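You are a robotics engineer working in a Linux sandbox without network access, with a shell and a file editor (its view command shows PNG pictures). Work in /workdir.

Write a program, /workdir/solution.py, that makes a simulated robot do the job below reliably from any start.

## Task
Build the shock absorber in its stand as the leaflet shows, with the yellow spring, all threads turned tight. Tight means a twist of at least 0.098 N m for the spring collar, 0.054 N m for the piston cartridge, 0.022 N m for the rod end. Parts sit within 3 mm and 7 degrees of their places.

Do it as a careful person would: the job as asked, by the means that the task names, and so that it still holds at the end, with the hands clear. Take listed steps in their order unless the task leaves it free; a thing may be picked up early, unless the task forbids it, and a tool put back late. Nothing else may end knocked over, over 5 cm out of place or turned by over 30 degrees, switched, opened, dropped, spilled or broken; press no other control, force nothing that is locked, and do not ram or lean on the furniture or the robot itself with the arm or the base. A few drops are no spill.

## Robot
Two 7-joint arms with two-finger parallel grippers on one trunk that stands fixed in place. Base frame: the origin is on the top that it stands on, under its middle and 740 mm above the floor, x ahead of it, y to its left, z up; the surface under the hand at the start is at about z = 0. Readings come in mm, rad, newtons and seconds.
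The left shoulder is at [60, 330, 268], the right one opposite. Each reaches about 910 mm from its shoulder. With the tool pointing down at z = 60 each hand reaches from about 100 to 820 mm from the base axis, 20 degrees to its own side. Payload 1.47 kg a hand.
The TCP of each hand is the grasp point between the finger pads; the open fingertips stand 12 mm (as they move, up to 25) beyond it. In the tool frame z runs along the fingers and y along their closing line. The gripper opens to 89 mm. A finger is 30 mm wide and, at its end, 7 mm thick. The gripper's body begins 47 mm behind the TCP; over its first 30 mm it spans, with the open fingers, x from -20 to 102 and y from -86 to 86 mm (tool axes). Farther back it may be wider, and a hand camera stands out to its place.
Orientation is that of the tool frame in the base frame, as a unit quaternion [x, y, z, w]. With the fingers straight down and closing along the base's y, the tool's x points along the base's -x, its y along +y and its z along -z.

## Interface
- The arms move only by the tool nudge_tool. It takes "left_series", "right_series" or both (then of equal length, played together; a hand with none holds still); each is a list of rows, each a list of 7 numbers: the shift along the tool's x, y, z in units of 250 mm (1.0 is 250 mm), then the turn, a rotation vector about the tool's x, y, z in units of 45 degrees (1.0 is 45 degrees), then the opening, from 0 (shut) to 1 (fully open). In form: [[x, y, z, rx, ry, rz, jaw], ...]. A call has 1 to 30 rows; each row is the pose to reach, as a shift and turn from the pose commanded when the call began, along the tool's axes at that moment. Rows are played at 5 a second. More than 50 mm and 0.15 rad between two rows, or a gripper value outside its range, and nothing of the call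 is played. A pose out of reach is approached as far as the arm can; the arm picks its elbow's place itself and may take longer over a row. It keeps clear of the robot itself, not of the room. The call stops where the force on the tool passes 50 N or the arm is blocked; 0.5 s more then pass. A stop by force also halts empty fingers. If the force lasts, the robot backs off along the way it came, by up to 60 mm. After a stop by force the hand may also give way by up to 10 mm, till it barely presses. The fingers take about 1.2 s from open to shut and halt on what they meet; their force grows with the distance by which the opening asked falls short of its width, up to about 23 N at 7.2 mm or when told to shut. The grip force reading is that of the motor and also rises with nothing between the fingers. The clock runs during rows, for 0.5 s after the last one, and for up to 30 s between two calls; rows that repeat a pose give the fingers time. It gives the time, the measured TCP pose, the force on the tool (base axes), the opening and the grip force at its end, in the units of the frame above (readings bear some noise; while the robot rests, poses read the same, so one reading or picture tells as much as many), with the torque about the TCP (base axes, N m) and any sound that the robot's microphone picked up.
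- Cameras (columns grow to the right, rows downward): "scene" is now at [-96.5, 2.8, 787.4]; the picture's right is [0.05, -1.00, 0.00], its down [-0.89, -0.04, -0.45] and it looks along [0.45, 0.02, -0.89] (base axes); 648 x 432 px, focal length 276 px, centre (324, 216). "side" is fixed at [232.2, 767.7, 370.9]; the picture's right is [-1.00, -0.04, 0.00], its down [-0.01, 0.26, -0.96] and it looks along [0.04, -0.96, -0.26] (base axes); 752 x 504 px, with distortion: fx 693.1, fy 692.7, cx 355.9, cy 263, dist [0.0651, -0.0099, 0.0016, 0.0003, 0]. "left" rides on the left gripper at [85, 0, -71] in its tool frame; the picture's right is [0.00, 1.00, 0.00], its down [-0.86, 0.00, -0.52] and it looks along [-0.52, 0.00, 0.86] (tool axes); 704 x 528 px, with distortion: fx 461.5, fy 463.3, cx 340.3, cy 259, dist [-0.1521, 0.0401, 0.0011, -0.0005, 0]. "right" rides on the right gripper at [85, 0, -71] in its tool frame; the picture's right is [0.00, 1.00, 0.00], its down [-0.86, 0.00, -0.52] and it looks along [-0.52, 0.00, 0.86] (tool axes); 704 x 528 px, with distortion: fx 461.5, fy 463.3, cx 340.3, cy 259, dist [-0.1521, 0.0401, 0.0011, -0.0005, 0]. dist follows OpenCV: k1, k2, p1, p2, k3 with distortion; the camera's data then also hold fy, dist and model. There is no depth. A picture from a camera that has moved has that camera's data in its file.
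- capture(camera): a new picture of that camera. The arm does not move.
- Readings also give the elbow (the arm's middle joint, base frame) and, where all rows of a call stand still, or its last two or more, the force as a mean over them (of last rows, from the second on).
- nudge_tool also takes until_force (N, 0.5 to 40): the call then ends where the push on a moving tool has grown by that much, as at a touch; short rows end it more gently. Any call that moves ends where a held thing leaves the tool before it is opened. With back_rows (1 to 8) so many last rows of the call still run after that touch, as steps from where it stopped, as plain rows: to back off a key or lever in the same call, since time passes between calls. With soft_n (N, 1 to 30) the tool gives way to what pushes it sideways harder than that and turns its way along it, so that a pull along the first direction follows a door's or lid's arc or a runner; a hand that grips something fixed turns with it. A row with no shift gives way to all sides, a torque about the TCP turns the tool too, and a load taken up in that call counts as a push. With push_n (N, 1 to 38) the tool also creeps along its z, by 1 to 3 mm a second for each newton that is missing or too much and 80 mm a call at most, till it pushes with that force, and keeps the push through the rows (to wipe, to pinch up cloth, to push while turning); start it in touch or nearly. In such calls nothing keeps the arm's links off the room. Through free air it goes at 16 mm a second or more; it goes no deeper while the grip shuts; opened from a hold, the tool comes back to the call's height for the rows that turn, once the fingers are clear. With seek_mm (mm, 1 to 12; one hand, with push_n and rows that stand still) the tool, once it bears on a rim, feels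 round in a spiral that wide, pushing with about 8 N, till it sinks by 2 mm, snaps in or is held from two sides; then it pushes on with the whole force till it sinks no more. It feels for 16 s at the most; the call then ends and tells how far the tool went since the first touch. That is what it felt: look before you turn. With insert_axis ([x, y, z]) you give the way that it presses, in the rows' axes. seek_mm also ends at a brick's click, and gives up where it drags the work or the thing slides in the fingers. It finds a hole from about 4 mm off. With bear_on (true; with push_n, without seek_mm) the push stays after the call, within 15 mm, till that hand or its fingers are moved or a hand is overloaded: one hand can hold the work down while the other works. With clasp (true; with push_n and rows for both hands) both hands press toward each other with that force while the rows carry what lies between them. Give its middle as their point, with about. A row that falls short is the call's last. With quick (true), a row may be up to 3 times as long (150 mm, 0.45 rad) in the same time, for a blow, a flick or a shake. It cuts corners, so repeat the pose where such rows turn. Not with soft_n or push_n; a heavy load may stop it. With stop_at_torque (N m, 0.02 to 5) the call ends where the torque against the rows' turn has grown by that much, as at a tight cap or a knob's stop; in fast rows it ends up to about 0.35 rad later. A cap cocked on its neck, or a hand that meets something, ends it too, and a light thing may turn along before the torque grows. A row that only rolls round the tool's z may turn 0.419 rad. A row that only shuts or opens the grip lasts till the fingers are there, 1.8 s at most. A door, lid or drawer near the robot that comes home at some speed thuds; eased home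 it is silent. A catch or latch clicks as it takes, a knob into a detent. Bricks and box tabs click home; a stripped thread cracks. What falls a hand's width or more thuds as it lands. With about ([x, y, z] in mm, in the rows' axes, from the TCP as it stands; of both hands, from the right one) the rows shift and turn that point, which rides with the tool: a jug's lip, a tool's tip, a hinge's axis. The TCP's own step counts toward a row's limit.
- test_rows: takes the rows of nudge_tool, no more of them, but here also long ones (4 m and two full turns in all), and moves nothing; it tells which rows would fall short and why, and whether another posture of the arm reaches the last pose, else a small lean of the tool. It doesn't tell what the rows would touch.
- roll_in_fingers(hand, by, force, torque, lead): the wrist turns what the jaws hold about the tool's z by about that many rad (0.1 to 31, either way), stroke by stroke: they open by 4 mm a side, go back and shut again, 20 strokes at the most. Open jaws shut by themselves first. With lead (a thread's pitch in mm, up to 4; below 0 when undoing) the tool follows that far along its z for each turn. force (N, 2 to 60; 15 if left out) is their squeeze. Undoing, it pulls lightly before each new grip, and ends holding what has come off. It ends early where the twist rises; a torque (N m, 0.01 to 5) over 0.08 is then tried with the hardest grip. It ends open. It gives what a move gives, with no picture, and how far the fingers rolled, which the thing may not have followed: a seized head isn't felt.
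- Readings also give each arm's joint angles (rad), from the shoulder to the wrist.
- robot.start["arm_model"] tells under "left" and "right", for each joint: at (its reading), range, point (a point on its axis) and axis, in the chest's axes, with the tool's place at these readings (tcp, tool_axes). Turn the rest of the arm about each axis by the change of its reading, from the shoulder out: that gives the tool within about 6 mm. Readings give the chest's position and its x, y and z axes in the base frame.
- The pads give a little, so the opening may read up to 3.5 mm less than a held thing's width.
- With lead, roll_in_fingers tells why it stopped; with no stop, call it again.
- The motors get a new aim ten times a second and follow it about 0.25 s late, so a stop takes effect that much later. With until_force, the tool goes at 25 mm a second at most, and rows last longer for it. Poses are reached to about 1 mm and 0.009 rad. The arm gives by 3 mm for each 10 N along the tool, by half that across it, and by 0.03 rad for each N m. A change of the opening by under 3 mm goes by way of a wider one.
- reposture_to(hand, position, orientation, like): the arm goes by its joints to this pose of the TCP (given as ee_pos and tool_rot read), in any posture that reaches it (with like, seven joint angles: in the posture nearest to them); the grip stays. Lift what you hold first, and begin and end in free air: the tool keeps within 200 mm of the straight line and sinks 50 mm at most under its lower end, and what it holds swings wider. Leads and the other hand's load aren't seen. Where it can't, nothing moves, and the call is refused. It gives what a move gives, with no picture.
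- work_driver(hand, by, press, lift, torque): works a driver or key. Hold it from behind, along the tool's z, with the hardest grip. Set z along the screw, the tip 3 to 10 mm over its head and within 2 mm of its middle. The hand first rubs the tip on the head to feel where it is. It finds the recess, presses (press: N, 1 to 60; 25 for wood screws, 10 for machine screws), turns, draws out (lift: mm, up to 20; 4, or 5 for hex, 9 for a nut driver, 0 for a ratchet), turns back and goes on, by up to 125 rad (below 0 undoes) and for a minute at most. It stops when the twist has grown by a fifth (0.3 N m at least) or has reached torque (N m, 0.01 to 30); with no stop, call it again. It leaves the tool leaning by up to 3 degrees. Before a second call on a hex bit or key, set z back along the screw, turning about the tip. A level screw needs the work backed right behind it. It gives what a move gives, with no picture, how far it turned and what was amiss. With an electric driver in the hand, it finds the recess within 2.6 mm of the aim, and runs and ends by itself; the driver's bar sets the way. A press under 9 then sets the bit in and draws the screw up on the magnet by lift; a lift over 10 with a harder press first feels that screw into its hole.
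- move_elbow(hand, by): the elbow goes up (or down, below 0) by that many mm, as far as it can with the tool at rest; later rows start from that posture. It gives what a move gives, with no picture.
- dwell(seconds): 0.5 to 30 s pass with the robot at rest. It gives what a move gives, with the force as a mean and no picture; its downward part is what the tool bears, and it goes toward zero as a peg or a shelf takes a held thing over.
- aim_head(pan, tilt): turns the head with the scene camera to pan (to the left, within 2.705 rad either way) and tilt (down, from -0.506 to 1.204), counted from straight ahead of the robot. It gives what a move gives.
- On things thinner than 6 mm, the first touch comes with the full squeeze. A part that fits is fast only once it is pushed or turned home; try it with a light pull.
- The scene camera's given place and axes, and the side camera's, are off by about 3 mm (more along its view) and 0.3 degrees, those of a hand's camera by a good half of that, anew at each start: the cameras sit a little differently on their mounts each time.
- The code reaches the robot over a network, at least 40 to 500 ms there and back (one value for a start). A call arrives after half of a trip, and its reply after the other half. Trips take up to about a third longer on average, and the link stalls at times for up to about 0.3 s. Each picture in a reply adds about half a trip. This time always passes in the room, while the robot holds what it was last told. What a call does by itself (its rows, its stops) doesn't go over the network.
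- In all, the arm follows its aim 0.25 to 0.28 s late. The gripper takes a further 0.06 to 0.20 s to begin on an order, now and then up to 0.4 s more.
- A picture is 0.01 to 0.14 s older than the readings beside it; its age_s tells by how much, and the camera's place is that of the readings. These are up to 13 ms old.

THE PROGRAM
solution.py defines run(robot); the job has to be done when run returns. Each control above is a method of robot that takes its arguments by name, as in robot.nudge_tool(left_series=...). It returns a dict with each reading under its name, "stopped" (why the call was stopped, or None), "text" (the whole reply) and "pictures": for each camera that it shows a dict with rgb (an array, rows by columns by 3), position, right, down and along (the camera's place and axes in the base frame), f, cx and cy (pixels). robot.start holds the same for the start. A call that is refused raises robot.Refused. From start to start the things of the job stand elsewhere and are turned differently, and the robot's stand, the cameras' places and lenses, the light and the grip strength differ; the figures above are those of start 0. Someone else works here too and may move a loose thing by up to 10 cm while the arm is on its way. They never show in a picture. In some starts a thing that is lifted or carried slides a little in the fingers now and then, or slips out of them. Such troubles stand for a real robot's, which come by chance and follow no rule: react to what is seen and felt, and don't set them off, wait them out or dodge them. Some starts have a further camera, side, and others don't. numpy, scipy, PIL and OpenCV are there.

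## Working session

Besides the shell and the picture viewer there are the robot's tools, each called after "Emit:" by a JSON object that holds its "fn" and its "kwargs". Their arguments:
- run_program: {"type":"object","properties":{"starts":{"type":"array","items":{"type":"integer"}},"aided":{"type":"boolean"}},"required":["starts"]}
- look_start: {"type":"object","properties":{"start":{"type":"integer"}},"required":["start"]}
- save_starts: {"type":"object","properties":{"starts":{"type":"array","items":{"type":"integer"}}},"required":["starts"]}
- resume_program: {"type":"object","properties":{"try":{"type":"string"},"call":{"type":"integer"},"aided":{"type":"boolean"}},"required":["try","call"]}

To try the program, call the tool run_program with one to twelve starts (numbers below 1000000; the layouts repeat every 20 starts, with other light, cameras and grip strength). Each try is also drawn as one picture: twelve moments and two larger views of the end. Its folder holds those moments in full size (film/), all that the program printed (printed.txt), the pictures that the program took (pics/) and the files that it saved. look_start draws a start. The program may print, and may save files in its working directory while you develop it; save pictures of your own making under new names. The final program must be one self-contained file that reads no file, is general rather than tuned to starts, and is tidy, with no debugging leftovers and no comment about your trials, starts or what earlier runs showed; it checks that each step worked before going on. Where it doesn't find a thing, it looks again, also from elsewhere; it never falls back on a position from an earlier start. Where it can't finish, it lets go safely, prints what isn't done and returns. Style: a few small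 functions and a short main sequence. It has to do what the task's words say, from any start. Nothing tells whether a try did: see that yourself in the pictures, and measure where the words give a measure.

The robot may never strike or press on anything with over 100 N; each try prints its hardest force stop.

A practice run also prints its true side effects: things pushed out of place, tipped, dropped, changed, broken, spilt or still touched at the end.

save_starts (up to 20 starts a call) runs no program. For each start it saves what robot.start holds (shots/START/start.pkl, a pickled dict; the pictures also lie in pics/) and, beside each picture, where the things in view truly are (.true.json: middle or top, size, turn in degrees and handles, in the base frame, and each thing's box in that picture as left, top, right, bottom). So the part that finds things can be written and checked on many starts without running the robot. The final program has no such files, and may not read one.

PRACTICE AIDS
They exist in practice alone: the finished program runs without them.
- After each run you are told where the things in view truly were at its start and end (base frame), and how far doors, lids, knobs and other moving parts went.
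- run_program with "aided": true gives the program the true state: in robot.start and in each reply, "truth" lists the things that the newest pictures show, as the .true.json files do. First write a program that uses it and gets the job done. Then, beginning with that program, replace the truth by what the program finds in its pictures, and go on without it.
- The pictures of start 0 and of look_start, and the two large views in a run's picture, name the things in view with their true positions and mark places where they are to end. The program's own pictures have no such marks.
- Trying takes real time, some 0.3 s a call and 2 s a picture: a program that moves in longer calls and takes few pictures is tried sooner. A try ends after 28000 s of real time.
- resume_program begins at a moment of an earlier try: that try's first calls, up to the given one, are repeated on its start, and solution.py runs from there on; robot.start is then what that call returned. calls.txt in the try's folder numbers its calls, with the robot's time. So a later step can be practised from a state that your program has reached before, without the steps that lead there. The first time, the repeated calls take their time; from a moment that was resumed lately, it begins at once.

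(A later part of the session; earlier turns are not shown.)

```bash
cd /workdir && cat src/g_handle.py src/h_build.py src/i_main.py
```

```text
# ---------------------------------------------------------------- taking hold of a part

CLEAR = 14.0
HAND_OVER_COST = 5.0
SET_DOWN_COST = 10.0


def cheapest(options, further_cost, failure):
    """Of the options (cost, *details), the details that cost least once further_cost(*details) is added."""
    best, least = None, np.inf
    for cost, *details in sorted(options, key=lambda option: option[0]):
        if cost + 0.25 >= least:
            break
        cost += further_cost(*details)
        if cost < least:
            best, least = details, cost
    if best is None:
        raise Trouble(failure)
    return best


def lean(tool):
    """By how many degrees the fingers point away from straight down."""
    return np.degrees(np.arctan2(np.hypot(tool[0, 2], tool[1, 2]), -tool[2, 2]))


@lru_cache(None)
def swept_points(width):
    """Points of the hand, open and shut around that width, and on its way in."""
    wide, shut = gripper_points(round(width + CLEAR)), gripper_points(round(width))
    return np.vstack([wide, shut[shut[:, 2] > 10], wide[::3] - [0, 0, 25], wide[1::3] - [0, 0, 50]])


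def effort(arm, tool, width, solids):
    """How hard it is for the arm to bring its hand in to that pose: more where that was tried, infinite where it can't."""
    points = apply(tool, swept_points(width))
    near = [solid for solid in solids + arm.cell.shoulders if solid(tool[:3, 3]) < 250]
    if gap(near, points[:200]) < 0.5 or gap(near, points) < 0.5:
        return np.inf
    before, strain = arm.postures(tool @ BACK)
    joints, reached = arm.refine(tool[None], before, ease=0, rounds=10)
    strain = max(strain[0], arm.strain(joints)[0][0])
    if strain > 2.5 or not reached[0] or gap(solids, *arm.links(np.vstack([joints, before]))).min() < 18:
        return np.inf
    tried = sum(np.linalg.norm((tool - old)[:3, 3]) < 25 and np.linalg.norm((tool - old)[:3, :3]) < 0.9 for old in arm.cell.tried)
    return strain + max(0, 1.5 - gap(near, points)) / 2 + max(0, 6 - gap(near, points + 6 * UP)) / 2 + 0.7 * tried


def putting_cost(cell, part, grasp):
    """How awkward it is to build the part in with that grasp; infinite where it can't be done."""
    if lean(grasp.tool) > (31 if grasp.tool[2, 0] < 0 else 61):
        return np.inf
    height = cell.lowest(part, grasp.tool, grasp.width)
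    short = height > part.seat + part.play
    return np.inf if short and height > cell.mouth - 8 else lean(grasp.tool) / 20 + short


def in_line(tool, slack=1e-3):
    """Whether a hand at that pose in a part's frame holds it from above, along its axis."""
    return lean(tool) < 2.5 * slack and np.hypot(*(tool @ shift(0, 0, 14))[:2, 3]) < slack


def second_grasps(cell, part, first, width):
    """The options (cost, grasp) for a hand that takes the part over along its axis from a hand at the pose first."""
    giver = [box(first, *corners) for corners in gripper_boxes(width) + gripper_boxes(width + CLEAR)[:6]]
    options = []
    for ways in part.grasps:
        if in_line(ways[0].tool) and np.isfinite(putting_cost(cell, part, ways[0])):
            for grasp in ways[::max(1, len(ways) // 8)]:
                room = gap(giver, apply(grasp.tool, swept_points(grasp.width)))
                options += [(grasp.cost + max(0, 8 - room) / 3, grasp)] * int(room > 1.2)
    return options


def plan_grasp(cell, part):
    """The arm and the grasp with which to take the part; of a part with like ends, also which is to be its foot."""
    @lru_cache(None)
    def sequel(kind):
        grasp = part.grasps[kind][0]
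        direct = putting_cost(cell, part, grasp) if loose else 0.0
        if np.isfinite(direct):
            return direct
        return min([SET_DOWN_COST] + [HAND_OVER_COST + cost for cost, _ in second_grasps(cell, part, grasp.tool, grasp.width)])

    def least_sequel(grasp):
        return min(lean(grasp.tool) / 20, HAND_OVER_COST)

    def further_cost(arm, pose, kind, grasp):
        cost = effort(arm, pose @ grasp.tool, grasp.width, solids)
        return cost if np.isinf(cost) else cost + sequel(kind) - least_sequel(grasp)

    loose, solids = part.height is None, cell.fixtures() + cell.things(but=[part])
    flipped = part.pose @ shift(0, 0, part.length + part.pieces[0].low) @ DOWN
    options = []
    for pose in [part.pose] + [flipped] * (loose and len(part.pieces) == 1):
        for kind, ways in enumerate(part.grasps):
            for grasp in ways if loose or in_line(ways[0].tool) else []:
                tool = pose @ grasp.tool
                if lean(tool) < 66:
                    cost = grasp.cost + lean(tool) / 20 + least_sequel(grasp)
                    options += [(cost - arm.sign * tool[1, 3] / 600, arm, pose, kind, grasp) for arm in cell.arms]
    arm, part.pose, _, grasp = cheapest(options, further_cost, f"no way to take the {part.name}")
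    return arm, grasp


def close_on(arm, part, grasp):
    """Slides the open hand over the part and shuts it."""
    tool = part.pose @ grasp.tool
    entry = tool @ shift(0, 0, -min(45, 29 - apply(inv(tool), apply(part.pose, part.cloud))[:, 2].min()))
    arm.slide(entry, until_force=6)
    arm.settle(entry, 0.8)
    if not arm.slide(tool, step=4, until_force=5):
        raise Trouble(f"the hand met something on its way to the {part.name}")
    arm.settle(tool)
    hold = inv(grasp.tool)
    hold[[0, 2], 3] = (inv(arm.pose) @ part.pose)[[0, 2], 3]
    if abs(arm.grip(0) - grasp.width) > 2:
        raise Trouble(f"the fingers did not close on the {part.name}")
    arm.load, arm.hold, arm.width = part, hold, grasp.width


def let_go(arm):
    """Opens the fingers and draws them back."""
    arm.load = None
    arm.grip(arm.read("grip_width") + CLEAR)
    arm.slide(arm.aim @ BACK, until_force=10)


def approach(cell, part):
    """Brings an open hand to just short of the part; gives the arm and its grasp."""
    arm, grasp = plan_grasp(cell, part)
    cell.tried.append(part.pose @ grasp.tool)
    cell.other(arm).park()
    arm.grip(grasp.width + CLEAR)
    arm.go(part.pose @ grasp.tool @ BACK)
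    arm.slide(arm.aim)
    print("approach", part.name, arm.side, 'pitch', round(lean(grasp.tool)), 'lean', round(lean(arm.aim)), 'in tool', inv(grasp.tool)[:3, 3], grasp.width, round(grasp.cost, 2))  # DEV
    return arm, grasp


def pick(cell, part):
    """Picks the loose part up, after a last look that it has not been moved; gives the arm that holds it."""
    arm, grasp = approach(cell, part)
    views, others = [cell.capture(arm)], cell.fixtures() + cell.things(but=[part])
    pose, share = fit(part, part.pose, views, shift(part.pose[:3, 3]), [1.5, 1.5, 0, 0, 0, 0], others)
    print("last look", round(share, 2), round(contrast(part, pose[None], views, others)[0], 2), (pose - part.pose)[:3, 3])  # DEV
    if share + contrast(part, pose[None], views, others)[0] < 0.55 or np.linalg.norm((pose - part.pose)[:3, 3]) > 3:
        raise Trouble(f"the {part.name} is no longer where it was")
    close_on(arm, part, grasp)
    state(arm, 'closed')  # DEV
    arm.slide(shift(0, 0, 25) @ arm.aim, step=8)
    arm.slide(shift(0, 0, 55) @ arm.aim)
    return arm if np.isfinite(putting_cost(cell, part, grasp)) else hand_over(cell, arm)


def set_down(cell, arm):
    """Puts the held part down on a free spot of the board."""
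    arm.slide(shift(0, 0, 50) @ arm.aim, until_force=10)
    tool = turn("z", -15 * arm.sign) @ DOWN
    depth = max(apply(arm.hold, arm.load.cloud)[:, 2].max(), fingertip(arm.width))
    spots = apply(cell.board, grid([-60, -30, 0, 30, 60], arm.sign * np.arange(60, 220, 20), [BOARD_TOP]))
    spot = spots[gap(cell.solids(arm), spots[:, None] + 45 * UP).argmax()]
    arm.go(shift(spot + (depth + 30) * UP) @ tool)
    arm.slide(shift(spot + (depth - 10) * UP) @ tool, step=2, until_force=3)
    let_go(arm)


def clear_hands(cell):
    """Frees both hands safely, wherever they are, and takes them to their places of rest."""
    for arm in sorted(cell.arms, key=lambda arm: arm.load is not None):
        for escape in [(0, 0, 0), -60 * arm.aim[:3, 2], (0, 0, 60), (0, 60 * arm.sign, 0)]:
            with suppress(Trouble):
                arm.slide(shift(escape) @ arm.aim, until_force=5)
                if arm.load:
                    set_down(cell, arm)
                if arm.opening < FULL_OPENING:
                    let_go(arm)
                arm.park()
                break


def measure_hold(arm, views):
    """Finds how the part really sits in the fingers; it may have slid in them."""
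    part, frame, others = arm.load, arm.pose @ shift(0, 0, 12), arm.cell.solids(arm)
    slack = np.array([2.5, 0.2, 2.5, 0.7 if part.round else 2, 4, 4 * (not part.round)])
    slid = [fit(part, frame @ turn("y", pitch) @ inv(frame) @ part.pose, views, frame, slack * [2, 1, 2, 1, 1.5, 1], others)[0] for pitch in (-12, 0, 12)]
    trials = [fit(part, pose, views, frame, slack, others) for pose in [part.pose, *slid]]
    pose, share = trials[np.argmax([share - 0.03 * (index > 0) for index, (_, share) in enumerate(trials)])]
    print("hold", part.name, len(views), [round(t[1], 2) for t in trials], (inv(arm.pose) @ pose @ inv(arm.hold))[:3, 3], Rotation.from_matrix((inv(arm.pose) @ pose @ inv(arm.hold))[:3, :3]).as_rotvec(degrees=True))  # DEV
    if share < 0.2:
        raise Trouble(f"the {part.name} does not sit in the fingers as it should")
    arm.hold, part.pose = inv(arm.pose) @ pose, pose


def hand_over(cell, giver):
    """Passes the part to the other hand, which takes it along its axis; gives that arm."""
    part, taker = giver.load, cell.other(giver)
    first = inv(giver.hold)
    options = []
    for cost, grasp in second_grasps(cell, part, first, giver.width):
        level = inv(along(first[:3, 3], grasp.tool[:3, 2] - first[:3, 2]))
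        for spin in range(0, 360, 30):
            pose = shift(350, 0, 260) @ turn("xz", -90 * giver.sign, spin) @ level
            options.append((cost + (lean(pose @ first) + lean(pose @ grasp.tool)) / 60, pose, grasp))

    def further_cost(pose, grasp):
        return effort(giver, pose @ first, giver.width, cell.fixtures()) + effort(taker, pose @ grasp.tool, grasp.width, cell.fixtures())

    pose, grasp = cheapest(options, further_cost, f"no way to hand the {part.name} over")
    giver.go(pose @ first)
    taker.grip(FULL_OPENING)
    measure_hold(giver, cell.watch(taker, apply(part.pose, part.cloud), 2, (30, 55, 80)) + [cell.capture(giver)])
    taker.grip(grasp.width + CLEAR)
    taker.go(part.pose @ grasp.tool @ BACK)
    close_on(taker, part, grasp)
    let_go(giver)
    giver.park()
    return taker


# ---------------------------------------------------------------- building a part in

PIVOT = shift(0, 0, 20)
SLOT_PLAY = 3.5


def measure_axis(cell, views):
    """Finds how the shock absorber, which rocks a little in its stand, leans."""
    firm = [part for part in cell.built if not isinstance(part, Spring)]
    if firm:
        shape = Shape([piece._replace(frame=part.place @ piece.frame) for part in firm for piece in part.pieces])
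        others, pivot = cell.fixtures() + cell.things(but=firm), cell.stand @ PIVOT
        trials = [fit(shape, pivot @ turn("x", tilt) @ inv(PIVOT), views, pivot, [0.6, 0.6, 0.3, 1.5, 1.5, 0], others) for tilt in (-3.5, 0, 3.5)]
        cell.axis, share = max(trials, key=lambda trial: trial[1])
        print("axis", [round(t[1], 2) for t in trials], (inv(cell.stand) @ cell.axis @ [0, 0, 20, 1])[:3], (inv(cell.stand) @ cell.axis @ [0, 0, cell.mouth, 1])[:3])  # DEV
        for part in cell.built:
            part.pose = cell.axis @ part.place


def over_stand(cell, arm):
    """Carries the part to just above the stand; gives the turn about the stand's axis at which it is held there."""
    part, grasp = arm.load, inv(arm.hold)
    low = cell.stand @ shift(0, 0, cell.lowest(part, grasp, arm.width))
    wished = turn("z", -15 * arm.sign)[:3, 0]
    options = []
    for degrees in ANY_SPIN if cell.built else (0, 180):
        spin, askew = turn("z", degrees), not part.round and degrees % 180 > 0
        options.append((angle(-(low @ spin @ grasp)[:3, 0], wished) / 60 + 10 * askew, spin))
    solids = cell.fixtures() + cell.things(but=[part, *cell.built])
    spin, = cheapest(options, lambda spin: effort(arm, low @ spin @ grasp, arm.width, solids), "no way to the stand")
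    cell.tried.append(low @ spin @ grasp)
    overhang = max(0, -apply(grasp, gripper_points(round(arm.width)))[:, 2].min())
    arm.go(cell.axis @ shift(0, 0, cell.mouth + overhang + 12) @ spin @ grasp)
    arm.slide(arm.aim)
    return spin


def line_up(cell, arm, level):
    """Measures the held part and the shock absorber below it, around that height, with both hands' cameras."""
    part, observer = arm.load, cell.other(arm)
    points = np.vstack([apply(part.pose, part.cloud[part.cloud[:, 2] < 12][::2]), apply(cell.axis, grid([0], [0], level - np.arange(0, 30, 3)))])
    observer.grip(FULL_OPENING)
    views = cell.watch(observer, points, 2, (20, 35), but=[part, *cell.built]) + [cell.capture(arm)]
    observer.park()
    measure_hold(arm, views)
    measure_axis(cell, views)


def put(cell, arm):
    """Threads the held part onto the shock absorber and lowers it as far as the hand can go."""
    def tool(axis, height):
        return axis @ shift(0, 0, height) @ spin @ inv(arm.hold)

    def height():
        return (inv(cell.axis) @ part.pose)[2, 3]

    part = arm.load
    spin, entered = over_stand(cell, arm), max(part.gate - 6, part.seat + part.play - 1)
    for _ in range(5):
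        line_up(cell, arm, height() - 12)
        arm.slide(tool(cell.axis, height()), step=3, until_force=3)
        if arm.slide(tool(cell.axis, part.gate + 2.5), step=3, until_force=3):
            arm.settle(tool(cell.axis, part.gate + 2.5), 0.3)
            state(arm, 'above'); print((inv(cell.axis) @ part.pose)[:3, 3])  # DEV
            arm.slide(shift((entered - part.gate - 2.5) * cell.axis[:3, 2]) @ arm.aim, step=1, until_force=3)
        state(arm, 'entered'); print((inv(cell.axis) @ part.pose)[:3, 3])  # DEV
        if height() < (part.gate + entered) / 2 + 0.5:
            break
        arm.slide(shift(12 * cell.axis[:3, 2]) @ arm.aim)
    else:
        raise Trouble(f"the {part.name} does not go on")
    part.height, part.spin = height(), np.degrees(np.arctan2(spin[1, 0], spin[0, 0]))


def set_upright(cell, arm, aside=0.0):
    """Brings the shock absorber upright by the part on it that the hand holds."""
    tool = cell.stand @ shift(0, aside, 0) @ arm.load.place @ inv(arm.hold)
    arm.slide(tool, step=2, until_force=5)
    arm.settle(tool)
    cell.axis = cell.stand
    state(arm, 'upright')  # DEV


def press_home(cell, arm):
    """Lowers the held part on the shock absorber till it bears on something, or the hand can go no lower."""
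    part = arm.load
    lowest = cell.lowest(part, inv(arm.hold), arm.width)
    for height, step, force in [(lowest + 3, 2.5, 4), (lowest - 3, 0.7, 3)]:
        if height < part.height:
            arm.slide(shift(0, 0, height - part.height) @ arm.aim, step=step, until_force=force)
            part.height = part.pose[2, 3]
        state(arm, 'low'); print((inv(cell.stand) @ part.pose)[:3, 3], lowest)  # DEV


def screw(cell, arm):
    """Turns the held part down its thread, till the twist has twice risen well beyond what it needs."""
    part, arm.load = arm.load, None
    stops = []
    while len(stops) < 6 and not part.tight:
        stop = cell.call("roll_in_fingers", hand=arm.side, by=31.0, force=15, torque=2 * part.torque + 0.01, lead=1.0)["stopped"]
        state(arm, 'rolled'); print(brief(cell.reply))  # DEV
        arm.aim, arm.opening = arm.pose, float(arm.read("grip_width"))
        if stop and "twist" not in stop:
            raise Trouble(f"turning the {part.name} ended: {stop}")
        stops.append(bool(stop))
        part.tight = sum(stops[-2:]) == 2
        arm.settle(shift(*cell.stand[:2, 3], arm.pose[2, 3]) @ DOWN, 0.8)


def inspect(cell, part):
    """Looks whether the part is on the shock absorber, and how high."""
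    part.height, part.pose = None, cell.axis @ shift(0, 0, cell.mouth)
    views = close_views(cell, apply(cell.axis @ shift(0, 0, part.seat), part.cloud), (20, 35), but=[part, *cell.built])
    part.pose = None
    measure_axis(cell, views)
    others, finds = cell.fixtures() + cell.things(), []
    for height, spin in grid(np.arange(part.seat, part.gate + 4, 6), [0] if part.round or not cell.built else [0, 45, 90, 135]):
        pose = cell.axis @ shift(0, 0, height) @ turn("z", spin)
        slack = [0.7, 0.7, 2, 1, 1, 15 * (not part.round)] if cell.built else [0.6, 0.6, 2, 3, 2, 0]
        finds.append(fit(part, pose, views, pose, slack, others))
    pose, share = max(finds, key=lambda find: find[1])
    place = inv(cell.axis) @ pose
    print("inspect", part.name, len(views), [(round(s, 2), round((inv(cell.axis) @ p)[2, 3], 1)) for p, s in sorted(finds, key=lambda f: -f[1])[:4]], place[:3, 3], true(cell, part))  # DEV
    if share > 0.35:
        part.pose, part.height, part.spin = pose, place[2, 3], np.degrees(np.arctan2(place[1, 0], place[0, 0]))
    if part.done:
        part.height = part.seat
    else:
        part.tight = False


def advance(cell, part):
    """Brings the part onto the shock absorber, or takes hold of it there, and gets it as far home as that hold allows."""
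    if part.height is None:
        locate(cell, part)
        arm = pick(cell, part)
        put(cell, arm)
    else:
        arm, grasp = approach(cell, part)
        close_on(arm, part, grasp)
    set_upright(cell, arm)
    press_home(cell, arm)
    if part.torque and in_line(inv(arm.hold), 1.2) and part.height < part.seat + part.play + 1.5:
        screw(cell, arm)
    let_go(arm)


def build_in(cell, part):
    """Works on the part till it is seen to be home."""
    cell.tried.clear()
    for _ in range(8):
        print("=====", part.name, cell.robot.n - 1, cell.reply["clock"])  # DEV
        try:
            advance(cell, part)
        except Trouble as trouble:
            print(f"Trying again: {trouble}.")
            clear_hands(cell)
        if part.height is not None or part.pose is None:
            with suppress(Trouble):
                inspect(cell, part)
        if part.done:
            return
    raise Trouble(f"the {part.name} could not be built in")


def straighten(cell):
    """Tightening turns and tips the shock absorber within its play in the stand; this sets it straight again."""
    top, aside = cell.parts[-1], 0.0
    for back in (SLOT_PLAY, 0, 0, 0, 0):
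        print("===== straighten", cell.robot.n - 1, cell.reply["clock"], top.spin, aside)  # DEV
        cell.tried.clear()
        arm, grasp = approach(cell, top)
        close_on(arm, top, grasp)
        top.spin += back
        set_upright(cell, arm, aside)
        let_go(arm)
        inspect(cell, top)
        if not top.done:
            build_in(cell, top)
        tipped = (inv(cell.stand) @ top.pose)[1, 3]
        if abs(tipped) < 2:
            return
        aside -= 0.6 * np.sign(tipped)


# ---------------------------------------------------------------- the job

def run(robot):
    cell = Cell(robot)
    try:
        find_parts(cell, get_ready(cell))
        for part in cell.parts:
            build_in(cell, part)
        straighten(cell)
    except Trouble as trouble:
        print(f"Stopped: {trouble}.")
    finally:
        clear_hands(cell)
    missing = [part.name for part in cell.parts if not part.done]
    print(f"Not done: {', '.join(missing)}." if missing else "The shock absorber is built.")
```

```bash
cd /workdir && cat dev/harness.py dev/x_full.py dev/at.py dev/tk.py dev/prep.py dev/t_close.py dev/t_closeall.py; ls; ls tries 2>/dev/null | tail -30; nproc; free -g; df -h /workdir
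```

```text
# ======== dev harness
import pickle as _pickle, time as _time, traceback as _tb
np.set_printoptions(suppress=True, precision=2, linewidth=200, legacy='1.25')
_out = open('out.txt', 'w'); say = print
def print(*a, **k): say(*a, **k, file=_out); _out.flush()
_plain = (np.ndarray, float, int, bool, str, type(None), np.floating)
def snapshot(cell):
    keep = lambda o: {k: v for k, v in vars(o).items() if isinstance(v, _plain)}
    return keep(cell), [keep(a) | {'load': a.load and a.load.name} for a in cell.arms], [{k: v for k, v in keep(p).items() if k in ('pose', 'height', 'tight', 'spin')} for p in cell.parts]
def restore(cell):
    import base64
    c, arms, parts = _pickle.loads(base64.b64decode(STATE)); vars(cell).update(c)
    for p, d in zip(cell.parts, parts): vars(p).update(d)
    for a, d in zip(cell.arms, arms):
        vars(a).update(d); a.load = next((p for p in cell.parts if p.name == d['load']), None)
_cell_init = Cell.__init__
def _init(self, robot):
    _cell_init(self, robot); robot.cell = self
Cell.__init__ = _init
class Recorder:
    def __init__(s, robot):
        s.robot, s.start, s.Refused = robot, robot.start, robot.Refused
        s.f = open('log.pkl', 'wb'); s.states = open('states.pkl', 'wb'); s.cell = None; s.n = 0; s.truth = {}; s.save('start', {}, robot.start)
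    def save(s, name, k, r):
        if isinstance(r, dict):
            for t in r.get('truth') or []: s.truth[t['name']] = t
            r = dict(r)
            r['pictures'] = {c: {**p, 'rgb': cv2.imencode('.png', p['rgb'], [16, 1])[1]} for c, p in (r.get('pictures') or {}).items()}
        _pickle.dump((name, k, r), s.f); s.f.flush(); s.n += 1
    def __getattr__(s, name):
        def call(**k):
            s.states.write(_pickle.dumps((s.n - 1, snapshot(s.cell) if s.cell else None))); s.states.flush()
            try: r = getattr(s.robot, name)(**k)
            except s.Refused as e:
                s.save(name, k, str(e)); print('REFUSED', name, e); raise
            s.save(name, k, r); return r
        return call
def true_pose(robot, name):
    t = robot.truth[name]; return np.array(t['centre'], float), t
def state(arm, tag=''):
    r = arm.cell.reply; h = arm.side
    print(f"[{arm.cell.robot.n-1}]", tag, h, 't', r['clock'], r[h+'_ee_pos'], 'F', r[h+'_ft_force'], 'T', r[h+'_torque'], 'w', r[h+'_grip_width'], r[h+'_finger_force'], (r['stopped'] or '')[:90])
def from_truth(cell):
    for p in cell.parts:
        t = cell.robot.truth.get(p.name)
        if t and t['tilt'] in (0, 180):
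            p.pose = shift(t['centre']) @ turn('zx', t['yaw'] + 90, t['tilt']) @ shift(0, 0, -p.length / 2)
def brief(r): return [l for l in r['text'].split('\n') if not l.startswith(('left', 'right', 'clock', 'chest', 'head'))]
def true(cell, part):
    t = getattr(cell.robot, 'truth', {}).get(part.name)
    return t and f"TRUE {np.int32(t['centre']).tolist()} tilt {t['tilt']} yaw {t['yaw']:.0f}"
_run = run
def run(robot):
    import resource
    robot = Recorder(robot)
    try: _run(robot)
    except Exception: print(_tb.format_exc()); raise
    u = resource.getrusage(0)
    say(open('out.txt').read().splitlines()[-1], sum('Trying again' in l for l in open('out.txt')), 'retries', u.ru_maxrss // 1024, 'MB', round(u.ru_utime), 's')
from prep import *
def states(run):
    f=open(rundir(run)+'/states.pkl','rb'); out={}
    while True:
        try: n,s=pickle.load(f); out[n]=s
        except EOFError: return out
class Run:
    """cell state and views at any call of a recorded run"""
    def __init__(s,run):
        s.log=readlog(run); s.st=states(run); s.cell=logcell(s.log); s.caps=[k for k,x in enumerate(s.log) if x[0]=='capture']
        s.out=open(rundir(run)+'/out.txt').read().splitlines()
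        s.steps=[(l[6:].rsplit(' ',2)[0],int(l.split()[-2])) for l in s.out if l.startswith('=====') and 'straighten' not in l]
    def at(s,n):
        """state just before call n+1"""
        cell=s.cell; c,arms,parts=s.st[n]; vars(cell).update(c)
        for p,d in zip(cell.parts,parts): vars(p).update(d)
        for a,d in zip(cell.arms,arms): vars(a).update(d); a.load=next((p for p in cell.parts if p.name==d['load']),None)
        cell.reply={**cell.reply,**[x[2] for x in s.log[:n+1] if isinstance(x[2],dict) and 'left_ee_pos' in x[2]][-1]}
        return cell
    def views(s,lo,hi): return [logview(s.cell,s.log,k) for k in s.caps if lo<=k<=hi]
    def span(s,name,i=0):
        j=[j for j,(n,k) in enumerate(s.steps) if n==name][i]; return s.steps[j][1],(s.steps[j+1][1] if j+1<len(s.steps) else len(s.log)-2)
    def truth(s,n): return logtruth(s.log,n+1)
import pickle,sys,time,glob,json
src=''.join(open(f).read() for f in sorted(glob.glob('/workdir/src/*.py')))
exec(compile(src,'/workdir/dev/all.py','exec')); open('/workdir/dev/all.py','w').write(src)
np.set_printoptions(suppress=True,precision=2,linewidth=200,legacy='1.25')
def true(cell,part): return ''
def state(*a): pass
def start(s): return pickle.load(open(f'/workdir/shots/{s}/start.pkl','rb'))
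def truth(s):
    th={}
    for f in glob.glob(f'/workdir/shots/{s}/pics/*.true.json'):
        for t in json.load(open(f))['things']: th[t['name']]=t
    return th
def save(f,ims,cols=None):
    cols=cols or len(ims); h=max(i.shape[0] for i in ims); w=max(i.shape[1] for i in ims)
    M=np.zeros((h*((len(ims)+cols-1)//cols),w*cols,3),np.uint8)
    for k,i in enumerate(ims):
        if i.ndim==2: i=np.dstack([i]*3)
        M[(k//cols)*h:(k//cols)*h+i.shape[0],(k%cols)*w:(k%cols)*w+i.shape[1]]=np.clip(i,0,255)
    cv2.imwrite(f,M[:,:,::-1])
def rundir(r):
    return sorted(glob.glob('/workdir/runs/*'),key=lambda p:(int(p.split('/')[-1].split('_')[0]),p))[-1] if r=='-' else sorted(glob.glob(f'/workdir/runs/{r}*'))[0]
def readlog(r):
    out=[]; f=open(rundir(r)+'/log.pkl','rb')
    while True:
        try: out.append(pickle.load(f))
        except EOFError: return out
def decode(r):
    if not isinstance(r,dict): return r
    r=dict(r); r['pictures']={c:{**p,'rgb':cv2.imdecode(p['rgb'],1)} for c,p in r['pictures'].items()}; return r
class Stub:
    class Refused(Exception): pass
    def __init__(s,r): s.start=r
def logcell(log):
    return Cell(Stub(decode(log[0][2])))
def logview(cell,log,k):
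    name,kw,r=log[k]; last=[x[2] for x in log[:k] if isinstance(x[2],dict) and 'left_ee_pos' in x[2]][-1]; cell.reply={**cell.reply,**last,**decode(r)}; c=kw['camera']
    for a in cell.arms: a.opening=a.read('grip_width')
    v=View(cell.reply['pictures'][c],{a.side:a for a in cell.arms}.get(c)); v.k=k; return v
def logviews(cell,log,lo=0,hi=10**9):
    return [logview(cell,log,k) for k,(n,kw,r) in enumerate(log) if n=='capture' and lo<=k<=hi]
def logtruth(log,hi=10**9):
    th={}
    for n,kw,r in log[:hi]:
        if isinstance(r,dict):
            for t in r.get('truth') or []: th[t['name']]=t
    return th
def brief(r): return ''
def quiet(): globals()['print']=lambda *a,**k:None
from t6 import *
def prepared(n):
    """cell with calibration + survey views for layout n (cached)"""
    log=readlog(gather(n)); cell=logcell(log); vs=logviews(cell,log); th=logtruth(log); f=f'/tmp/prep{n}.pkl'
    if os.path.exists(f):
        cell.board,cell.leaflet,cell.stand,cell.arms[0].mount,cell.arms[1].mount=pickle.load(open(f,'rb'))
    else:
        cell.board=find_board(vs[0]); cell.leaflet=find_leaflet([vs[0]],cell.board@shift(200,0,0),(90,200,30)); cell.stand=cell.board@STAND_PLACE
        S,_=fit(StandTop([]),cell.stand,vs[5:10:4],cell.stand,[6,6,0,0,0,1.5]); cell.stand=S; cell.board=S@inv(STAND_PLACE)
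        calibrate(cell,vs[1:]); S,sh=fit(StandTop([]),S,vs[1:],S,[2,2,0,0,0,1.5]); cell.stand=S; cell.board=S@inv(STAND_PLACE)
        pickle.dump((cell.board,cell.leaflet,cell.stand,cell.arms[0].mount,cell.arms[1].mount),open(f,'wb'))
    cell.axis=cell.stand
    for a in cell.arms: a.mat=mat_colour(cell,[v for v in vs[1:] if v.arm is a])
    return cell,vs[1:],th
def overlay(view,items,centre,half,size=400,others=(),gain=1.3,image=None):
    c=view.project(np.array(centre,float)); px=half*view.focal[0]/np.linalg.norm(view.pose[:3,3]-centre); k=size/2/px
    M=np.array([[k,0,size/2-k*c[0]],[0,k,size/2-k*c[1]]])
    im=cv2.warpAffine(view.rgb if image is None else np.nan_to_num(image)[...,None]*np.float32([190,190,190]),M,(size,size),flags=cv2.INTER_CUBIC); im=np.ascontiguousarray((np.clip(im/255*gain,0,1)**.7*255).astype(np.uint8))
    for shape,pose in items:
        p,t=shape.contour(apply(inv(pose),view.pose[:3,3])); p=apply(pose,p); p=p[view.sees(p,[*[q for s,P in items for q in s.solids(P)],*others])]
        for q in view.project(p)*k+M[:,2]: cv2.circle(im,(int(q[0]*8),int(q[1]*8)),7,(255,0,255),-1,cv2.LINE_AA,3)
    return im[::-1,::-1]
def snapview(cell,f,side):
    d=pickle.load(open(f'/workdir/runs/{f}.pkl','rb')); cell.reply={**cell.reply,**d['last']}
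    for a in cell.arms: a.opening=a.read('grip_width')
    return View(d['pic'],cell.arms[side=='right'])

PAL=dict(red=(255,0,0),blue=(0,80,255),gold=(255,140,0),pale=(255,255,255),dark=(200,0,200),yellow=(0,200,0))
def classes(v):
    im=v.rgb.mean(-1,keepdims=True)*np.ones(3)*0.45
    for k in ('yellow','red','blue','gold','pale','dark'):
        m=v.colours[k][...,None]*(0.6 if k=='yellow' else 1); im=im*(1-m)+m*np.array(PAL[k])
    im[v.fingers>0]*=0.5
    return im[::-1,::-1]
from at import *
import builtins
P=builtins.print
R=Run(sys.argv[1]); lo=int(sys.argv[2]); name=sys.argv[3]
ks=[k for k in R.caps if k>lo][:3]; cell=R.at(ks[-1]); vs=[logview(cell,R.log,k) for k in ks]; cell=R.at(ks[-1]-1); part=next(p for p in cell.parts if p.name.startswith(name))
t=R.truth(ks[-1])[part.name]; P(t, part.pose)
o=cell.fixtures()+cell.things([part])
fs=search(cell,part,vs,apply(part.pose,part.paint).mean(0)[:2],(25,25)); P([(round(s,2),p[:3,3],round(angle(p[:3,2],UP))) for s,p in fs])
s,g=judge(part,part.pose,vs,o); P('guess',s,contrast(part,g[None],vs,o),g[:3,3],angle(g[:3,2],UP))
c=np.array(t['centre'],float)
save('m.png',[overlay(v,[(part,fs[0][1])],c,24,330,o) for v in vs]+[overlay(v,[(part,g)],c,24,330,o) for v in vs]+[overlay(v,[],c,24,330,o,image=v.colour(part.colour)) for v in vs],3)
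# every close look of the recorded runs, searched again; compared with the truth
from at import *
import builtins
P=builtins.print; quiet()
def looks(R):
    """(part name, capture numbers) of close looks: three captures by an empty hand, with the part loose"""
    out=[]
    for name,(j,k0) in [(n,(j,k)) for j,(n,k) in enumerate(R.steps)]:
        ks=[k for k in R.caps if k>k0][:3]
        if len(ks)==3 and ks[2]-ks[0]<22: out.append((name,ks))
    return out
if __name__=='__main__':
  names=sys.argv[1].split(',')
  for run in sys.argv[2:]:
    R=Run(run); done=set()
    for name,ks in looks(R):
        if not any(name.startswith(n) for n in names): continue
        cell=R.at(ks[-1]); vs=[logview(cell,R.log,k) for k in ks]; cell=R.at(ks[-1]-1); part=next(p for p in cell.parts if p.name==name)
        t=R.truth(ks[-1])[name]; key=(name,tuple(t['centre']))
        if part.pose is None or part.height is not None or sum(k==key for k in done)>0 or np.linalg.norm(apply(part.pose,[0,0,part.length/2])-t['centre'])>20: continue
        done.add(key); t0=time.time()
        fs=search(cell,part,vs,apply(part.pose,part.paint).mean(0)[:2],(25,25),True) if 'thorough' in search.__code__.co_varnames else search(cell,part,vs,apply(part.pose,part.paint).mean(0)[:2],(25,25))
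        s,p=fs[0]; tilt=angle(p[:3,2],UP); e=np.linalg.norm(apply(p,[0,0,part.length/2+.2])-t['centre']); dt=abs(tilt-t['tilt']); dt=min(dt,abs(180-tilt-t['tilt'])) if len(part.pieces)==1 else dt
        P(run[:3],run[9:],name,f'{s:.2f} err {e:.1f} tilt {tilt:.0f}/{t["tilt"]} {time.time()-t0:.1f}s','BAD' if e>1.6 or dt>7 else '',flush=True)
__pycache__
build.sh
dev
pics
runs
shots
solution.py
src
start0
2
               total        used        free      shared  buff/cache   available
Mem:               3           0           3           0           0           3
Swap:              0           0           0
Filesystem      Size  Used Avail Use% Mounted on
/dev/vda        252G  4.6G   77G   6% /
```

```bash
cd /workdir && ls runs | tail -30; cd dev; (OMP_NUM_THREADS=1 timeout 550 python t_closeall.py "bump,rod" $(ls ../runs | grep '^023' | head -4) > /tmp/a1.txt 2>&1 &  OMP_NUM_THREADS=1 timeout 550 python t_closeall.py "bump,rod" $(ls ../runs | grep '^023' | tail -4) > /tmp/a2.txt 2>&1; wait); cat /tmp/a1.txt /tmp/a2.txt
```

```text
011_start19
011_start5
012_start7
013_start7
014_start7
015_start7
016_start7
017_start7
018_start7
019_start7
020_start7
021_start7
022_start0
022_start1
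022_start12
022_start3
022_start7
022_start9
023_start0
023_start1
023_start10
023_start14
023_start16
023_start3
023_start4
023_start9
024_start20
024_start21
024_start22
024_start23
023 0 bump stop 1.42 err 0.3 tilt 0/0 2.0s 
023 0 rod end 1.64 err 0.4 tilt 0/0 2.6s 
023 0 rod end 1.63 err 0.5 tilt 0/0 2.1s 
023 1 bump stop 1.54 err 0.3 tilt 180/0 1.0s 
023 1 rod end 1.54 err 0.3 tilt 0/0 1.9s 
023 10 bump stop 1.45 err 0.3 tilt 0/0 1.3s 
023 10 rod end 1.00 err 1.4 tilt 78/98 2.5s BAD
023 10 rod end 1.16 err 1.4 tilt 91/98 2.2s BAD
023 14 bump stop 1.48 err 0.5 tilt 0/0 1.6s 
023 16 bump stop 1.46 err 0.5 tilt 0/0 1.6s 
023 3 bump stop 0.88 err 0.8 tilt 25/90 2.2s BAD
023 4 bump stop 1.54 err 0.1 tilt 180/0 1.1s 
023 4 rod end 1.53 err 0.4 tilt 98/98 2.6s 
023 4 rod end 0.41 err 109.6 tilt 95/3 2.0s BAD
023 9 bump stop 1.39 err 0.4 tilt 0/0 1.1s 
023 9 rod end 1.47 err 0.9 tilt 0/0 2.1s 
023 9 rod end 1.66 err 0.6 tilt 0/0 2.7s 
023 9 rod end 1.65 err 0.3 tilt 0/0 2.1s 
023 9 rod end 1.63 err 0.6 tilt 0/0 3.1s 
```

```bash
cd /workdir && grep -v '^\[\|^ *\[' runs/023*_3/out.txt | cut -c1-260 | sed -n 1,200p | grep -n -A60 '===== bump' | head -90
```

```text
grep: runs/023*_3/out.txt: No such file or directory
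```

```bash
cd /workdir && grep -v '^\[\|^ *\[' runs/023_start3/out.txt | cut -c1-260 | grep -A50 '===== bump' | head -70; head -12 runs/023_start3/out.txt | cut -c1-400
```

```text
===== bump stop 295 688.7
close bump stop [(0.88, [333.6, -47.4, 2.0], 25)] [0.6, 0.45, 0.16] TRUE [332, -49, 7] tilt 90 yaw 93
survey bump stop [(1.32, [326.0, -49.0, 7.0]), (1.07, [223.0, 277.0, -0.0])]
close bump stop [(0.87, [332.4, -50.5, 4.2], 37)] [0.65, 0.37] TRUE [332, -49, 7] tilt 90 yaw 93
close bump stop [(1.01, [223.5, 276.7, 8.6], 180)] [0.52, 0.37] TRUE [332, -49, 7] tilt 90 yaw 93
Trying again: no way to take the bump stop.
===== bump stop 362 821.9
close bump stop [(1.03, [223.5, 276.7, 8.6], 180)] [0.84] TRUE [332, -49, 7] tilt 90 yaw 93
Trying again: no way to take the bump stop.
===== bump stop 375 868.0
close bump stop [(0.96, [223.6, 276.8, -1.1], 0)] [0.88, 0.65] TRUE [332, -49, 7] tilt 90 yaw 93
Trying again: no way to take the bump stop.
===== bump stop 388 916.3
close bump stop [(0.95, [223.7, 276.8, -1.1], 0)] [0.9, 0.71] TRUE [332, -49, 7] tilt 90 yaw 93
Trying again: no way to take the bump stop.
===== bump stop 401 964.2
close bump stop [(0.95, [223.6, 276.9, 8.6], 180)] [0.62] TRUE [332, -49, 7] tilt 90 yaw 93
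Trying again: no way to take the bump stop.
===== bump stop 414 1011.0
close bump stop [(0.99, [223.8, 276.3, 8.5], 180)] [0.79, 0.62] TRUE [332, -49, 7] tilt 90 yaw 93
Trying again: no way to take the bump stop.
===== bump stop 427 1058.2
close bump stop [(1.09, [223.4, 276.5, 8.7], 180)] [1.09, 0.76] TRUE [332, -49, 7] tilt 90 yaw 93
Trying again: no way to take the bump stop.
===== bump stop 440 1105.5
close bump stop [(1.07, [223.9, 276.9, -1.2], 0)] [0.85, 0.7] TRUE [332, -49, 7] tilt 90 yaw 93
Trying again: no way to take the bump stop.
Stopped: the bump stop could not be built in.
Not done: bump stop, yellow spring, spring cup, rod end.
survey shock body [(1.45, [174.0, 126.0, 85.0]), (1.45, [174.0, 126.0, 85.0]), (1.41, [174.0, 126.0, 85.0]), (0.52, [395.0, -170.0, 43.0])]
survey spring collar [(1.29, [290.0, 261.0, 15.0])]
survey piston cartridge [(1.31, [127.0, 115.0, 9.0]), (1.3, [127.0, 115.0, 9.0]), (1.26, [127.0, 115.0, 9.0]), (0.5, [399.0, -169.0, 64.0]), (0.44, [92.0, -50.0, 8.0])]
survey bump stop [(1.25, [337.0, -48.0, 7.0]), (0.96, [223.0, 277.0, -1.0]), (0.86, [370.0, -2.0, 13.0]), (0.8, [365.0, 112.0, 15.0]), (0.43, [373.0, -148.0, 13.0])]
survey yellow spring [(1.2, [70.0, -66.0, 79.0]), (0.6, [83.0, -63.0, 15.0]), (0.51, [136.0, 133.0, 108.0]), (0.27, [260.0, -174.0, 166.0])]
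survey spring cup [(1.19, [135.0, -175.0, 9.0]), (0.73, [228.0, 270.0, 12.0]), (0.69, [228.0, 266.0, 19.0]), (0.43, [335.0, -44.0, 14.0]), (0.34, [406.0, -272.0, 41.0])]
survey rod end [(1.47, [221.0, 260.0, 7.0]), (1.09, [220.0, 257.0, 13.0]), (0.72, [149.0, -181.0, 22.0]), (0.63, [151.0, -171.0, 32.0]), (0.48, [137.0, 110.0, 13.0])]
===== shock body 64 92.0
close shock body [(1.61, [173.8, 125.9, 85.1], 180)] [1.6, 1.54, 0.36, 0.35] TRUE [174, 126, 47] tilt 180 yaw -90
approach shock body left pitch 180 lean 0 in tool [-0.    0.   -6.55] 23.4 0.0
last look 0.55 0.99 [ 0.22 -0.07 -0.  ]
[82] closed left t 159.4 [173.6, 125.6, 78.4] F [-0.9, -0.1, 0.3] T [-0.05, -0.01, 0.01] w 23.7 28.0 
```

```bash
cd /workdir && grep -v '^\[\|^ *\[' runs/023_start10/out.txt | cut -c1-260 
```

```text
survey shock body [(1.45, [274.0, 76.0, 85.0]), (1.44, [274.0, 76.0, 85.0]), (0.75, [274.0, 79.0, 78.0]), (0.35, [519.0, -139.0, 41.0])]
survey spring collar [(1.41, [182.0, 142.0, 8.0])]
survey piston cartridge [(1.15, [357.0, -260.0, 9.0]), (1.15, [357.0, -260.0, 9.0]), (0.68, [375.0, -254.0, 39.0]), (0.52, [415.0, 13.0, 3.0]), (0.5, [507.0, 9.0, 20.0])]
survey bump stop [(1.51, [404.0, -160.0, 19.0]), (0.99, [442.0, 96.0, 8.0]), (0.61, [427.0, -77.0, 15.0]), (0.57, [535.0, 37.0, 11.0]), (0.48, [477.0, -198.0, 7.0])]
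survey yellow spring [(1.29, [508.0, 11.0, 17.0]), (1.23, [431.0, 13.0, 12.0]), (0.6, [443.0, 13.0, 79.0]), (0.46, [358.0, -259.0, 31.0])]
survey spring cup [(1.2, [424.0, -84.0, 5.0]), (0.68, [435.0, 105.0, 8.0]), (0.52, [192.0, 145.0, 9.0]), (0.46, [499.0, -145.0, 34.0]), (0.28, [53.0, -23.0, 25.0])]
survey rod end [(1.43, [424.0, 100.0, 7.0]), (0.91, [424.0, -96.0, 9.0]), (0.69, [187.0, 123.0, 11.0]), (0.34, [76.0, -11.0, 55.0])]
===== shock body 62 81.0
close shock body [(1.61, [273.9, 76.2, 84.9], 180)] [1.52, 1.52, 0.41, 0.37] TRUE [274, 76, 47] tilt 180 yaw -90
approach shock body left pitch 180 lean 0 in tool [-0.    0.   -6.55] 23.4 0.0
last look 0.64 0.99 [-0.14 -0.09  0.  ]
hold shock body 3 [0.53, 0.56, 0.54, 0.55] [ 0.24  0.03 -0.31] [-0.06 -0.64 -2.14]
hold shock body 3 [0.56, 0.58, 0.55, 0.56] [0.44 0.09 0.13] [-0.23 -0.41  1.06]
inspect shock body 3 [(0.66, 12.7), (0.63, 12.8), (0.3, 25.3), (0.21, 31.3)] [ 0.34 -0.47 12.67] TRUE [289, -33, 51] tilt 3 yaw 91
===== spring collar 149 267.3
REFUSED reposture_to it found no way there; nothing moved
REFUSED reposture_to it found no way there; nothing moved
REFUSED reposture_to it found no way there; nothing moved
REFUSED reposture_to it found no way there; nothing moved
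REFUSED reposture_to it found no way there; nothing moved
close spring collar [(1.58, [182.4, 142.0, 8.1], 180)] [1.58] TRUE [183, 142, 4] tilt 0 yaw 2
approach spring collar right pitch 0 lean 0 in tool [ 0.  -0.  26.4] 28.2 1.14
last look 0.7 0.85 [ 0.23  0.06 -0.  ]
Trying again: the fingers did not close on the spring collar.
===== spring collar 181 316.4
close spring collar [(0.95, [153.0, 191.1, 11.8], 151)] [] TRUE [154, 191, 4] tilt 0 yaw 5
REFUSED reposture_to it found no way there; nothing moved
REFUSED reposture_to it found no way there; nothing moved
REFUSED reposture_to it found no way there; nothing moved
REFUSED reposture_to it found no way there; nothing moved
REFUSED reposture_to it found no way there; nothing moved
Trying again: the right arm found no way to its place.
===== spring collar 206 348.3
close spring collar [(1.77, [154.3, 191.3, -0.1], 0)] [] TRUE [154, 191, 4] tilt 0 yaw 5
approach spring collar right pitch 0 lean 0 in tool [ 0.   0.  26.4] 28.2 1.14
last look 0.7 0.85 [-0.22  0.09 -0.  ]
hold spring collar 3 [0.51, 0.49, 0.51, 0.51] [-0.41  0.05 -0.45] [-0.2   1.15 -0.  ]
axis [0.69, 0.69, 0.68] [-0.1   0.15 19.79] [-0.47  3.32 88.71]
axis [0.48, 0.48, 0.47] [ 0.07  0.09 19.76] [-0.1   0.51 88.76]
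inspect spring collar 3 [(0.62, 39.4), (0.61, 39.4), (0.18, 47.5), (0.13, 81.2)] [-0.05 -0.03 39.36] TRUE [289, -34, 43] tilt 1 yaw -107
===== piston cartridge 273 543.3
close piston cartridge [(1.23, [357.3, -260.0, 9.2], 0)] [0.56, 0.45, 0.4, 0.34] TRUE [357, -260, 43] tilt 0 yaw -129
approach piston cartridge right pitch 0 lean 0 in tool [ 0.  0. 36.] 19.8 0.0
last look 0.49 0.7 [ 0.16  0.03 -0.  ]
hold piston cartridge 3 [0.53, 0.48, 0.53, 0.44] [0.19 0.22 3.96] [0.15 0.15 0.  ]
axis [0.66, 0.67, 0.67] [ 0.1   0.39 20.1 ] [ 0.25  2.12 89.08]
axis [0.46, 0.52, 0.54] [-0.05  0.12 19.89] [ 0.02 -5.17 88.69]
inspect piston cartridge 3 [(0.48, 73.2), (0.47, 73.3), (0.14, 84.3), (0.11, 87.6)] [-0.16  0.08 73.22] TRUE [289, -40, 106] tilt 4 yaw -40
===== bump stop 333 712.4
close bump stop [(1.45, [404.1, -159.8, 9.2], 0)] [0.31] TRUE [404, -160, 14] tilt 0 yaw -126
approach bump stop right pitch 0 lean 0 in tool [ 0.  -0.  25.7] 13.8 0.27
last look 0.67 0.76 [ 0.05 -0.6   0.  ]
Trying again: the hand met something on its way to the bump stop.
===== bump stop 358 755.2
close bump stop [(1.47, [403.9, -159.9, 19.1], 180)] [1.11, 1.02] TRUE [404, -160, 14] tilt 0 yaw -126
approach bump stop right pitch 0 lean 0 in tool [ 0.  -0.  25.7] 13.8 0.27
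last look 0.67 0.94 [0.42 0.17 0.  ]
hold bump stop 3 [0.46, 0.31, 0.51, 0.56] [-2.4   0.03 -2.35] [ 0.01  5.33 -0.  ]
axis [0.36, 0.61, 0.62] [-0.09  0.49 19.9 ] [ -0.79  -9.51 139.08]
axis [0.36, 0.57, 0.58] [ 0.08  0.36 20.23] [ -0.24  -8.62 139.49]
inspect bump stop 3 [(0.56, 101.3), (0.56, 101.2), (0.09, 136.5), (0.08, 111.2)] [ -0.07   0.47 101.3 ] TRUE [289, -40, 106] tilt 4 yaw 1
===== yellow spring 413 846.6
close yellow spring [(1.41, [510.5, 11.5, 13.3], 90)] [0.19] TRUE [471, 13, 13] tilt 90 yaw -92
approach yellow spring left pitch 90 lean 3 in tool [-13.    0.   18.5] 26 0.18
last look 0.56 0.88 [0.15 0.14 0.  ]
hold yellow spring 3 [0.49, 0.47, 0.45, 0.48] [-0.12  0.02 -1.59] [-0.04 -3.71  0.  ]
hold yellow spring 3 [0.4, 0.39, 0.4, 0.38] [0.51 0.04 1.  ] [-0.33 -0.05  0.  ]
axis [0.39, 0.62, 0.63] [ 0.05  0.51 19.8 ] [ -0.6   -8.52 139.05]
axis [0.39, 0.39, 0.39] [ 0.14  0.46 20.24] [  0.36   0.7  139.84]
inspect yellow spring 3 [(0.65, 46.4), (0.62, 46.7), (0.41, 58.8), (0.36, 64.4)] [ 0.01 -0.01 46.42] TRUE [289, -33, 86] tilt 0 yaw -23
===== spring cup 499 1006.0
close spring cup [(1.24, [422.1, -82.8, 6.4], 42)] [1.21, 0.59, 0.59] TRUE [426, -83, 10] tilt 43 yaw 54
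approach spring cup right pitch 30 lean 12 in tool [-3.82 -0.   29.03] 27.8 1.23
last look 0.66 0.62 [ 0.29 -0.13 -0.  ]
hold spring cup 1 [0.66, 0.58, 0.71, 0.67] [-0.06  0.08  1.28] [-0.3  -3.44 -0.  ]
axis [0.57, 0.74, 0.52] [ 0.05  0.15 20.  ] [ -0.08   0.8  139.6 ]
axis [0.24, 0.36, 0.44] [ 0.25 -0.1  20.1 ] [ -0.18  -9.2  139.35]
inspect spring cup 3 [(0.6, 121.2), (0.59, 121.2), (0.15, 127.9), (0.06, 137.5)] [ -0.13   0.34 121.16] TRUE [289, -42, 126] tilt 5 yaw -119
===== rod end 555 1097.6
close rod end [(1.0, [447.2, 94.2, 3.0], 78)] [0.59, 0.55, 0.32] TRUE [436, 97, 5] tilt 98 yaw 78
Trying again: no way to take the rod end.
===== rod end 568 1122.4
close rod end [(1.4, [424.0, 100.3, 6.7], 97)] [0.75, 0.57, 0.52] TRUE [436, 97, 5] tilt 98 yaw 78
approach rod end left pitch 105 lean 8 in tool [-23.39  -0.    17.74] 14.5 0.94
last look 0.68 0.58 [ 0.22 -0.05  0.  ]
Trying again: no way to hand the rod end over.
===== rod end 604 1192.5
close rod end [(1.16, [280.7, 115.9, 13.6], 91)] [0.62, 0.49] TRUE [270, 123, 14] tilt 98 yaw -105
Trying again: the left arm found no way to its place.
===== rod end 620 1224.4
close rod end [(1.07, [281.3, 116.7, 14.4], 93)] [0.61, 0.51] TRUE [270, 123, 14] tilt 98 yaw -105
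Trying again: no way to take the rod end.
===== rod end 633 1246.8
close rod end [(1.22, [280.6, 117.2, 14.1], 93)] [0.62, 0.46] TRUE [270, 123, 14] tilt 98 yaw -105
approach rod end left pitch 90 lean 3 in tool [-5.   0.  22.4] 10.6 1.44
last look 0.46 0.78 [ 0.42 -0.28 -0.  ]
hold rod end 3 [0.35, 0.38, 0.39, 0.24] [ 4.16 -0.   -0.27] [ 0.03 -4.01 -0.03]
hold rod end 3 [0.4, 0.4, 0.39, 0.34] [ 0.59 -0.11 -0.08] [-0.49 -0.65 -0.77]
axis [0.2, 0.54, 0.55] [-0.23  0.16 19.91] [ -0.83  -9.57 139.11]
axis [0.4, 0.41, 0.29] [ 0.3  -0.17 20.03] [  0.52   4.81 139.53]
inspect rod end 3 [(0.55, 132.4), (0.51, 132.4), (0.31, 132.7), (0.31, 132.7)] [  0.15  -0.37 132.38] TRUE [289, -29, 145] tilt 2 yaw -115
===== straighten 721 1537.3 152.69962376499873 0.0
approach rod end right pitch 0 lean 2 in tool [ 0.  0. 32.] 14.5 0.0
axis [0.25, 0.43, 0.43] [-0.27 -0.25 19.89] [ -0.72  -6.39 139.33]
inspect rod end 3 [(0.55, 132.4), (0.53, 132.5), (0.3, 132.9), (0.27, 132.7)] [  0.37  -0.4  132.44] TRUE [289, -41, 145] tilt 3 yaw -112
===== straighten 746 1575.1 -21.772268046228735 0.6
approach rod end right pitch 0 lean 3 in tool [ 0.  0. 32.] 14.5 0.0
axis [0.21, 0.49, 0.49] [-0.19 -0.   20.  ] [ -0.5   -6.48 139.42]
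inspect rod end 3 [(0.58, 132.4), (0.57, 132.4), (0.48, 132.4), (0.42, 132.5)] [  0.33  -0.26 132.4 ] TRUE [289, -41, 145] tilt 3 yaw -112
===== straighten 766 1606.5 -20.326427701262812 1.2
approach rod end right pitch 0 lean 3 in tool [ 0.  0. 32.] 14.5 0.0
axis [0.44, 0.44, 0.44] [-0.01  0.21 20.02] [ -0.21   1.69 139.61]
inspect rod end 3 [(0.57, 132.3), (0.56, 132.4), (0.46, 132.4), (0.32, 132.4)] [  0.25  -0.22 132.34] TRUE [289, -32, 145] tilt 0 yaw -112
The shock absorber is built.
```

```bash
cd /workdir/dev && OMP_NUM_THREADS=1 python t_close.py 023_start3 295 bump
```

```text
{'name': 'bump stop', 'centre': [332.0, -49.0, 7.0], 'size': [14.0, 14.0, 10.0], 'yaw': 93.0, 'tilt': 90, 'foot_top_z': [-2.0, 15.0]} [[ -0.03   0.12  -0.99 336.64]
 [  0.49  -0.86  -0.12 -47.87]
 [ -0.87  -0.49  -0.03   7.41]
 [  0.     0.     0.     1.  ]]
[(0.88, array([333.59, -47.37,   1.96]), 25), (0.6, array([324.31, -48.41,  12.57]), 130), (0.45, array([327.07, -76.89,  11.43]), 61), (0.16, array([322.5 , -89.42,  18.33]), 134)]
guess 0.9737818423346449 [0.55] [336.32 -47.96   7.23] 92.68794007083008
```

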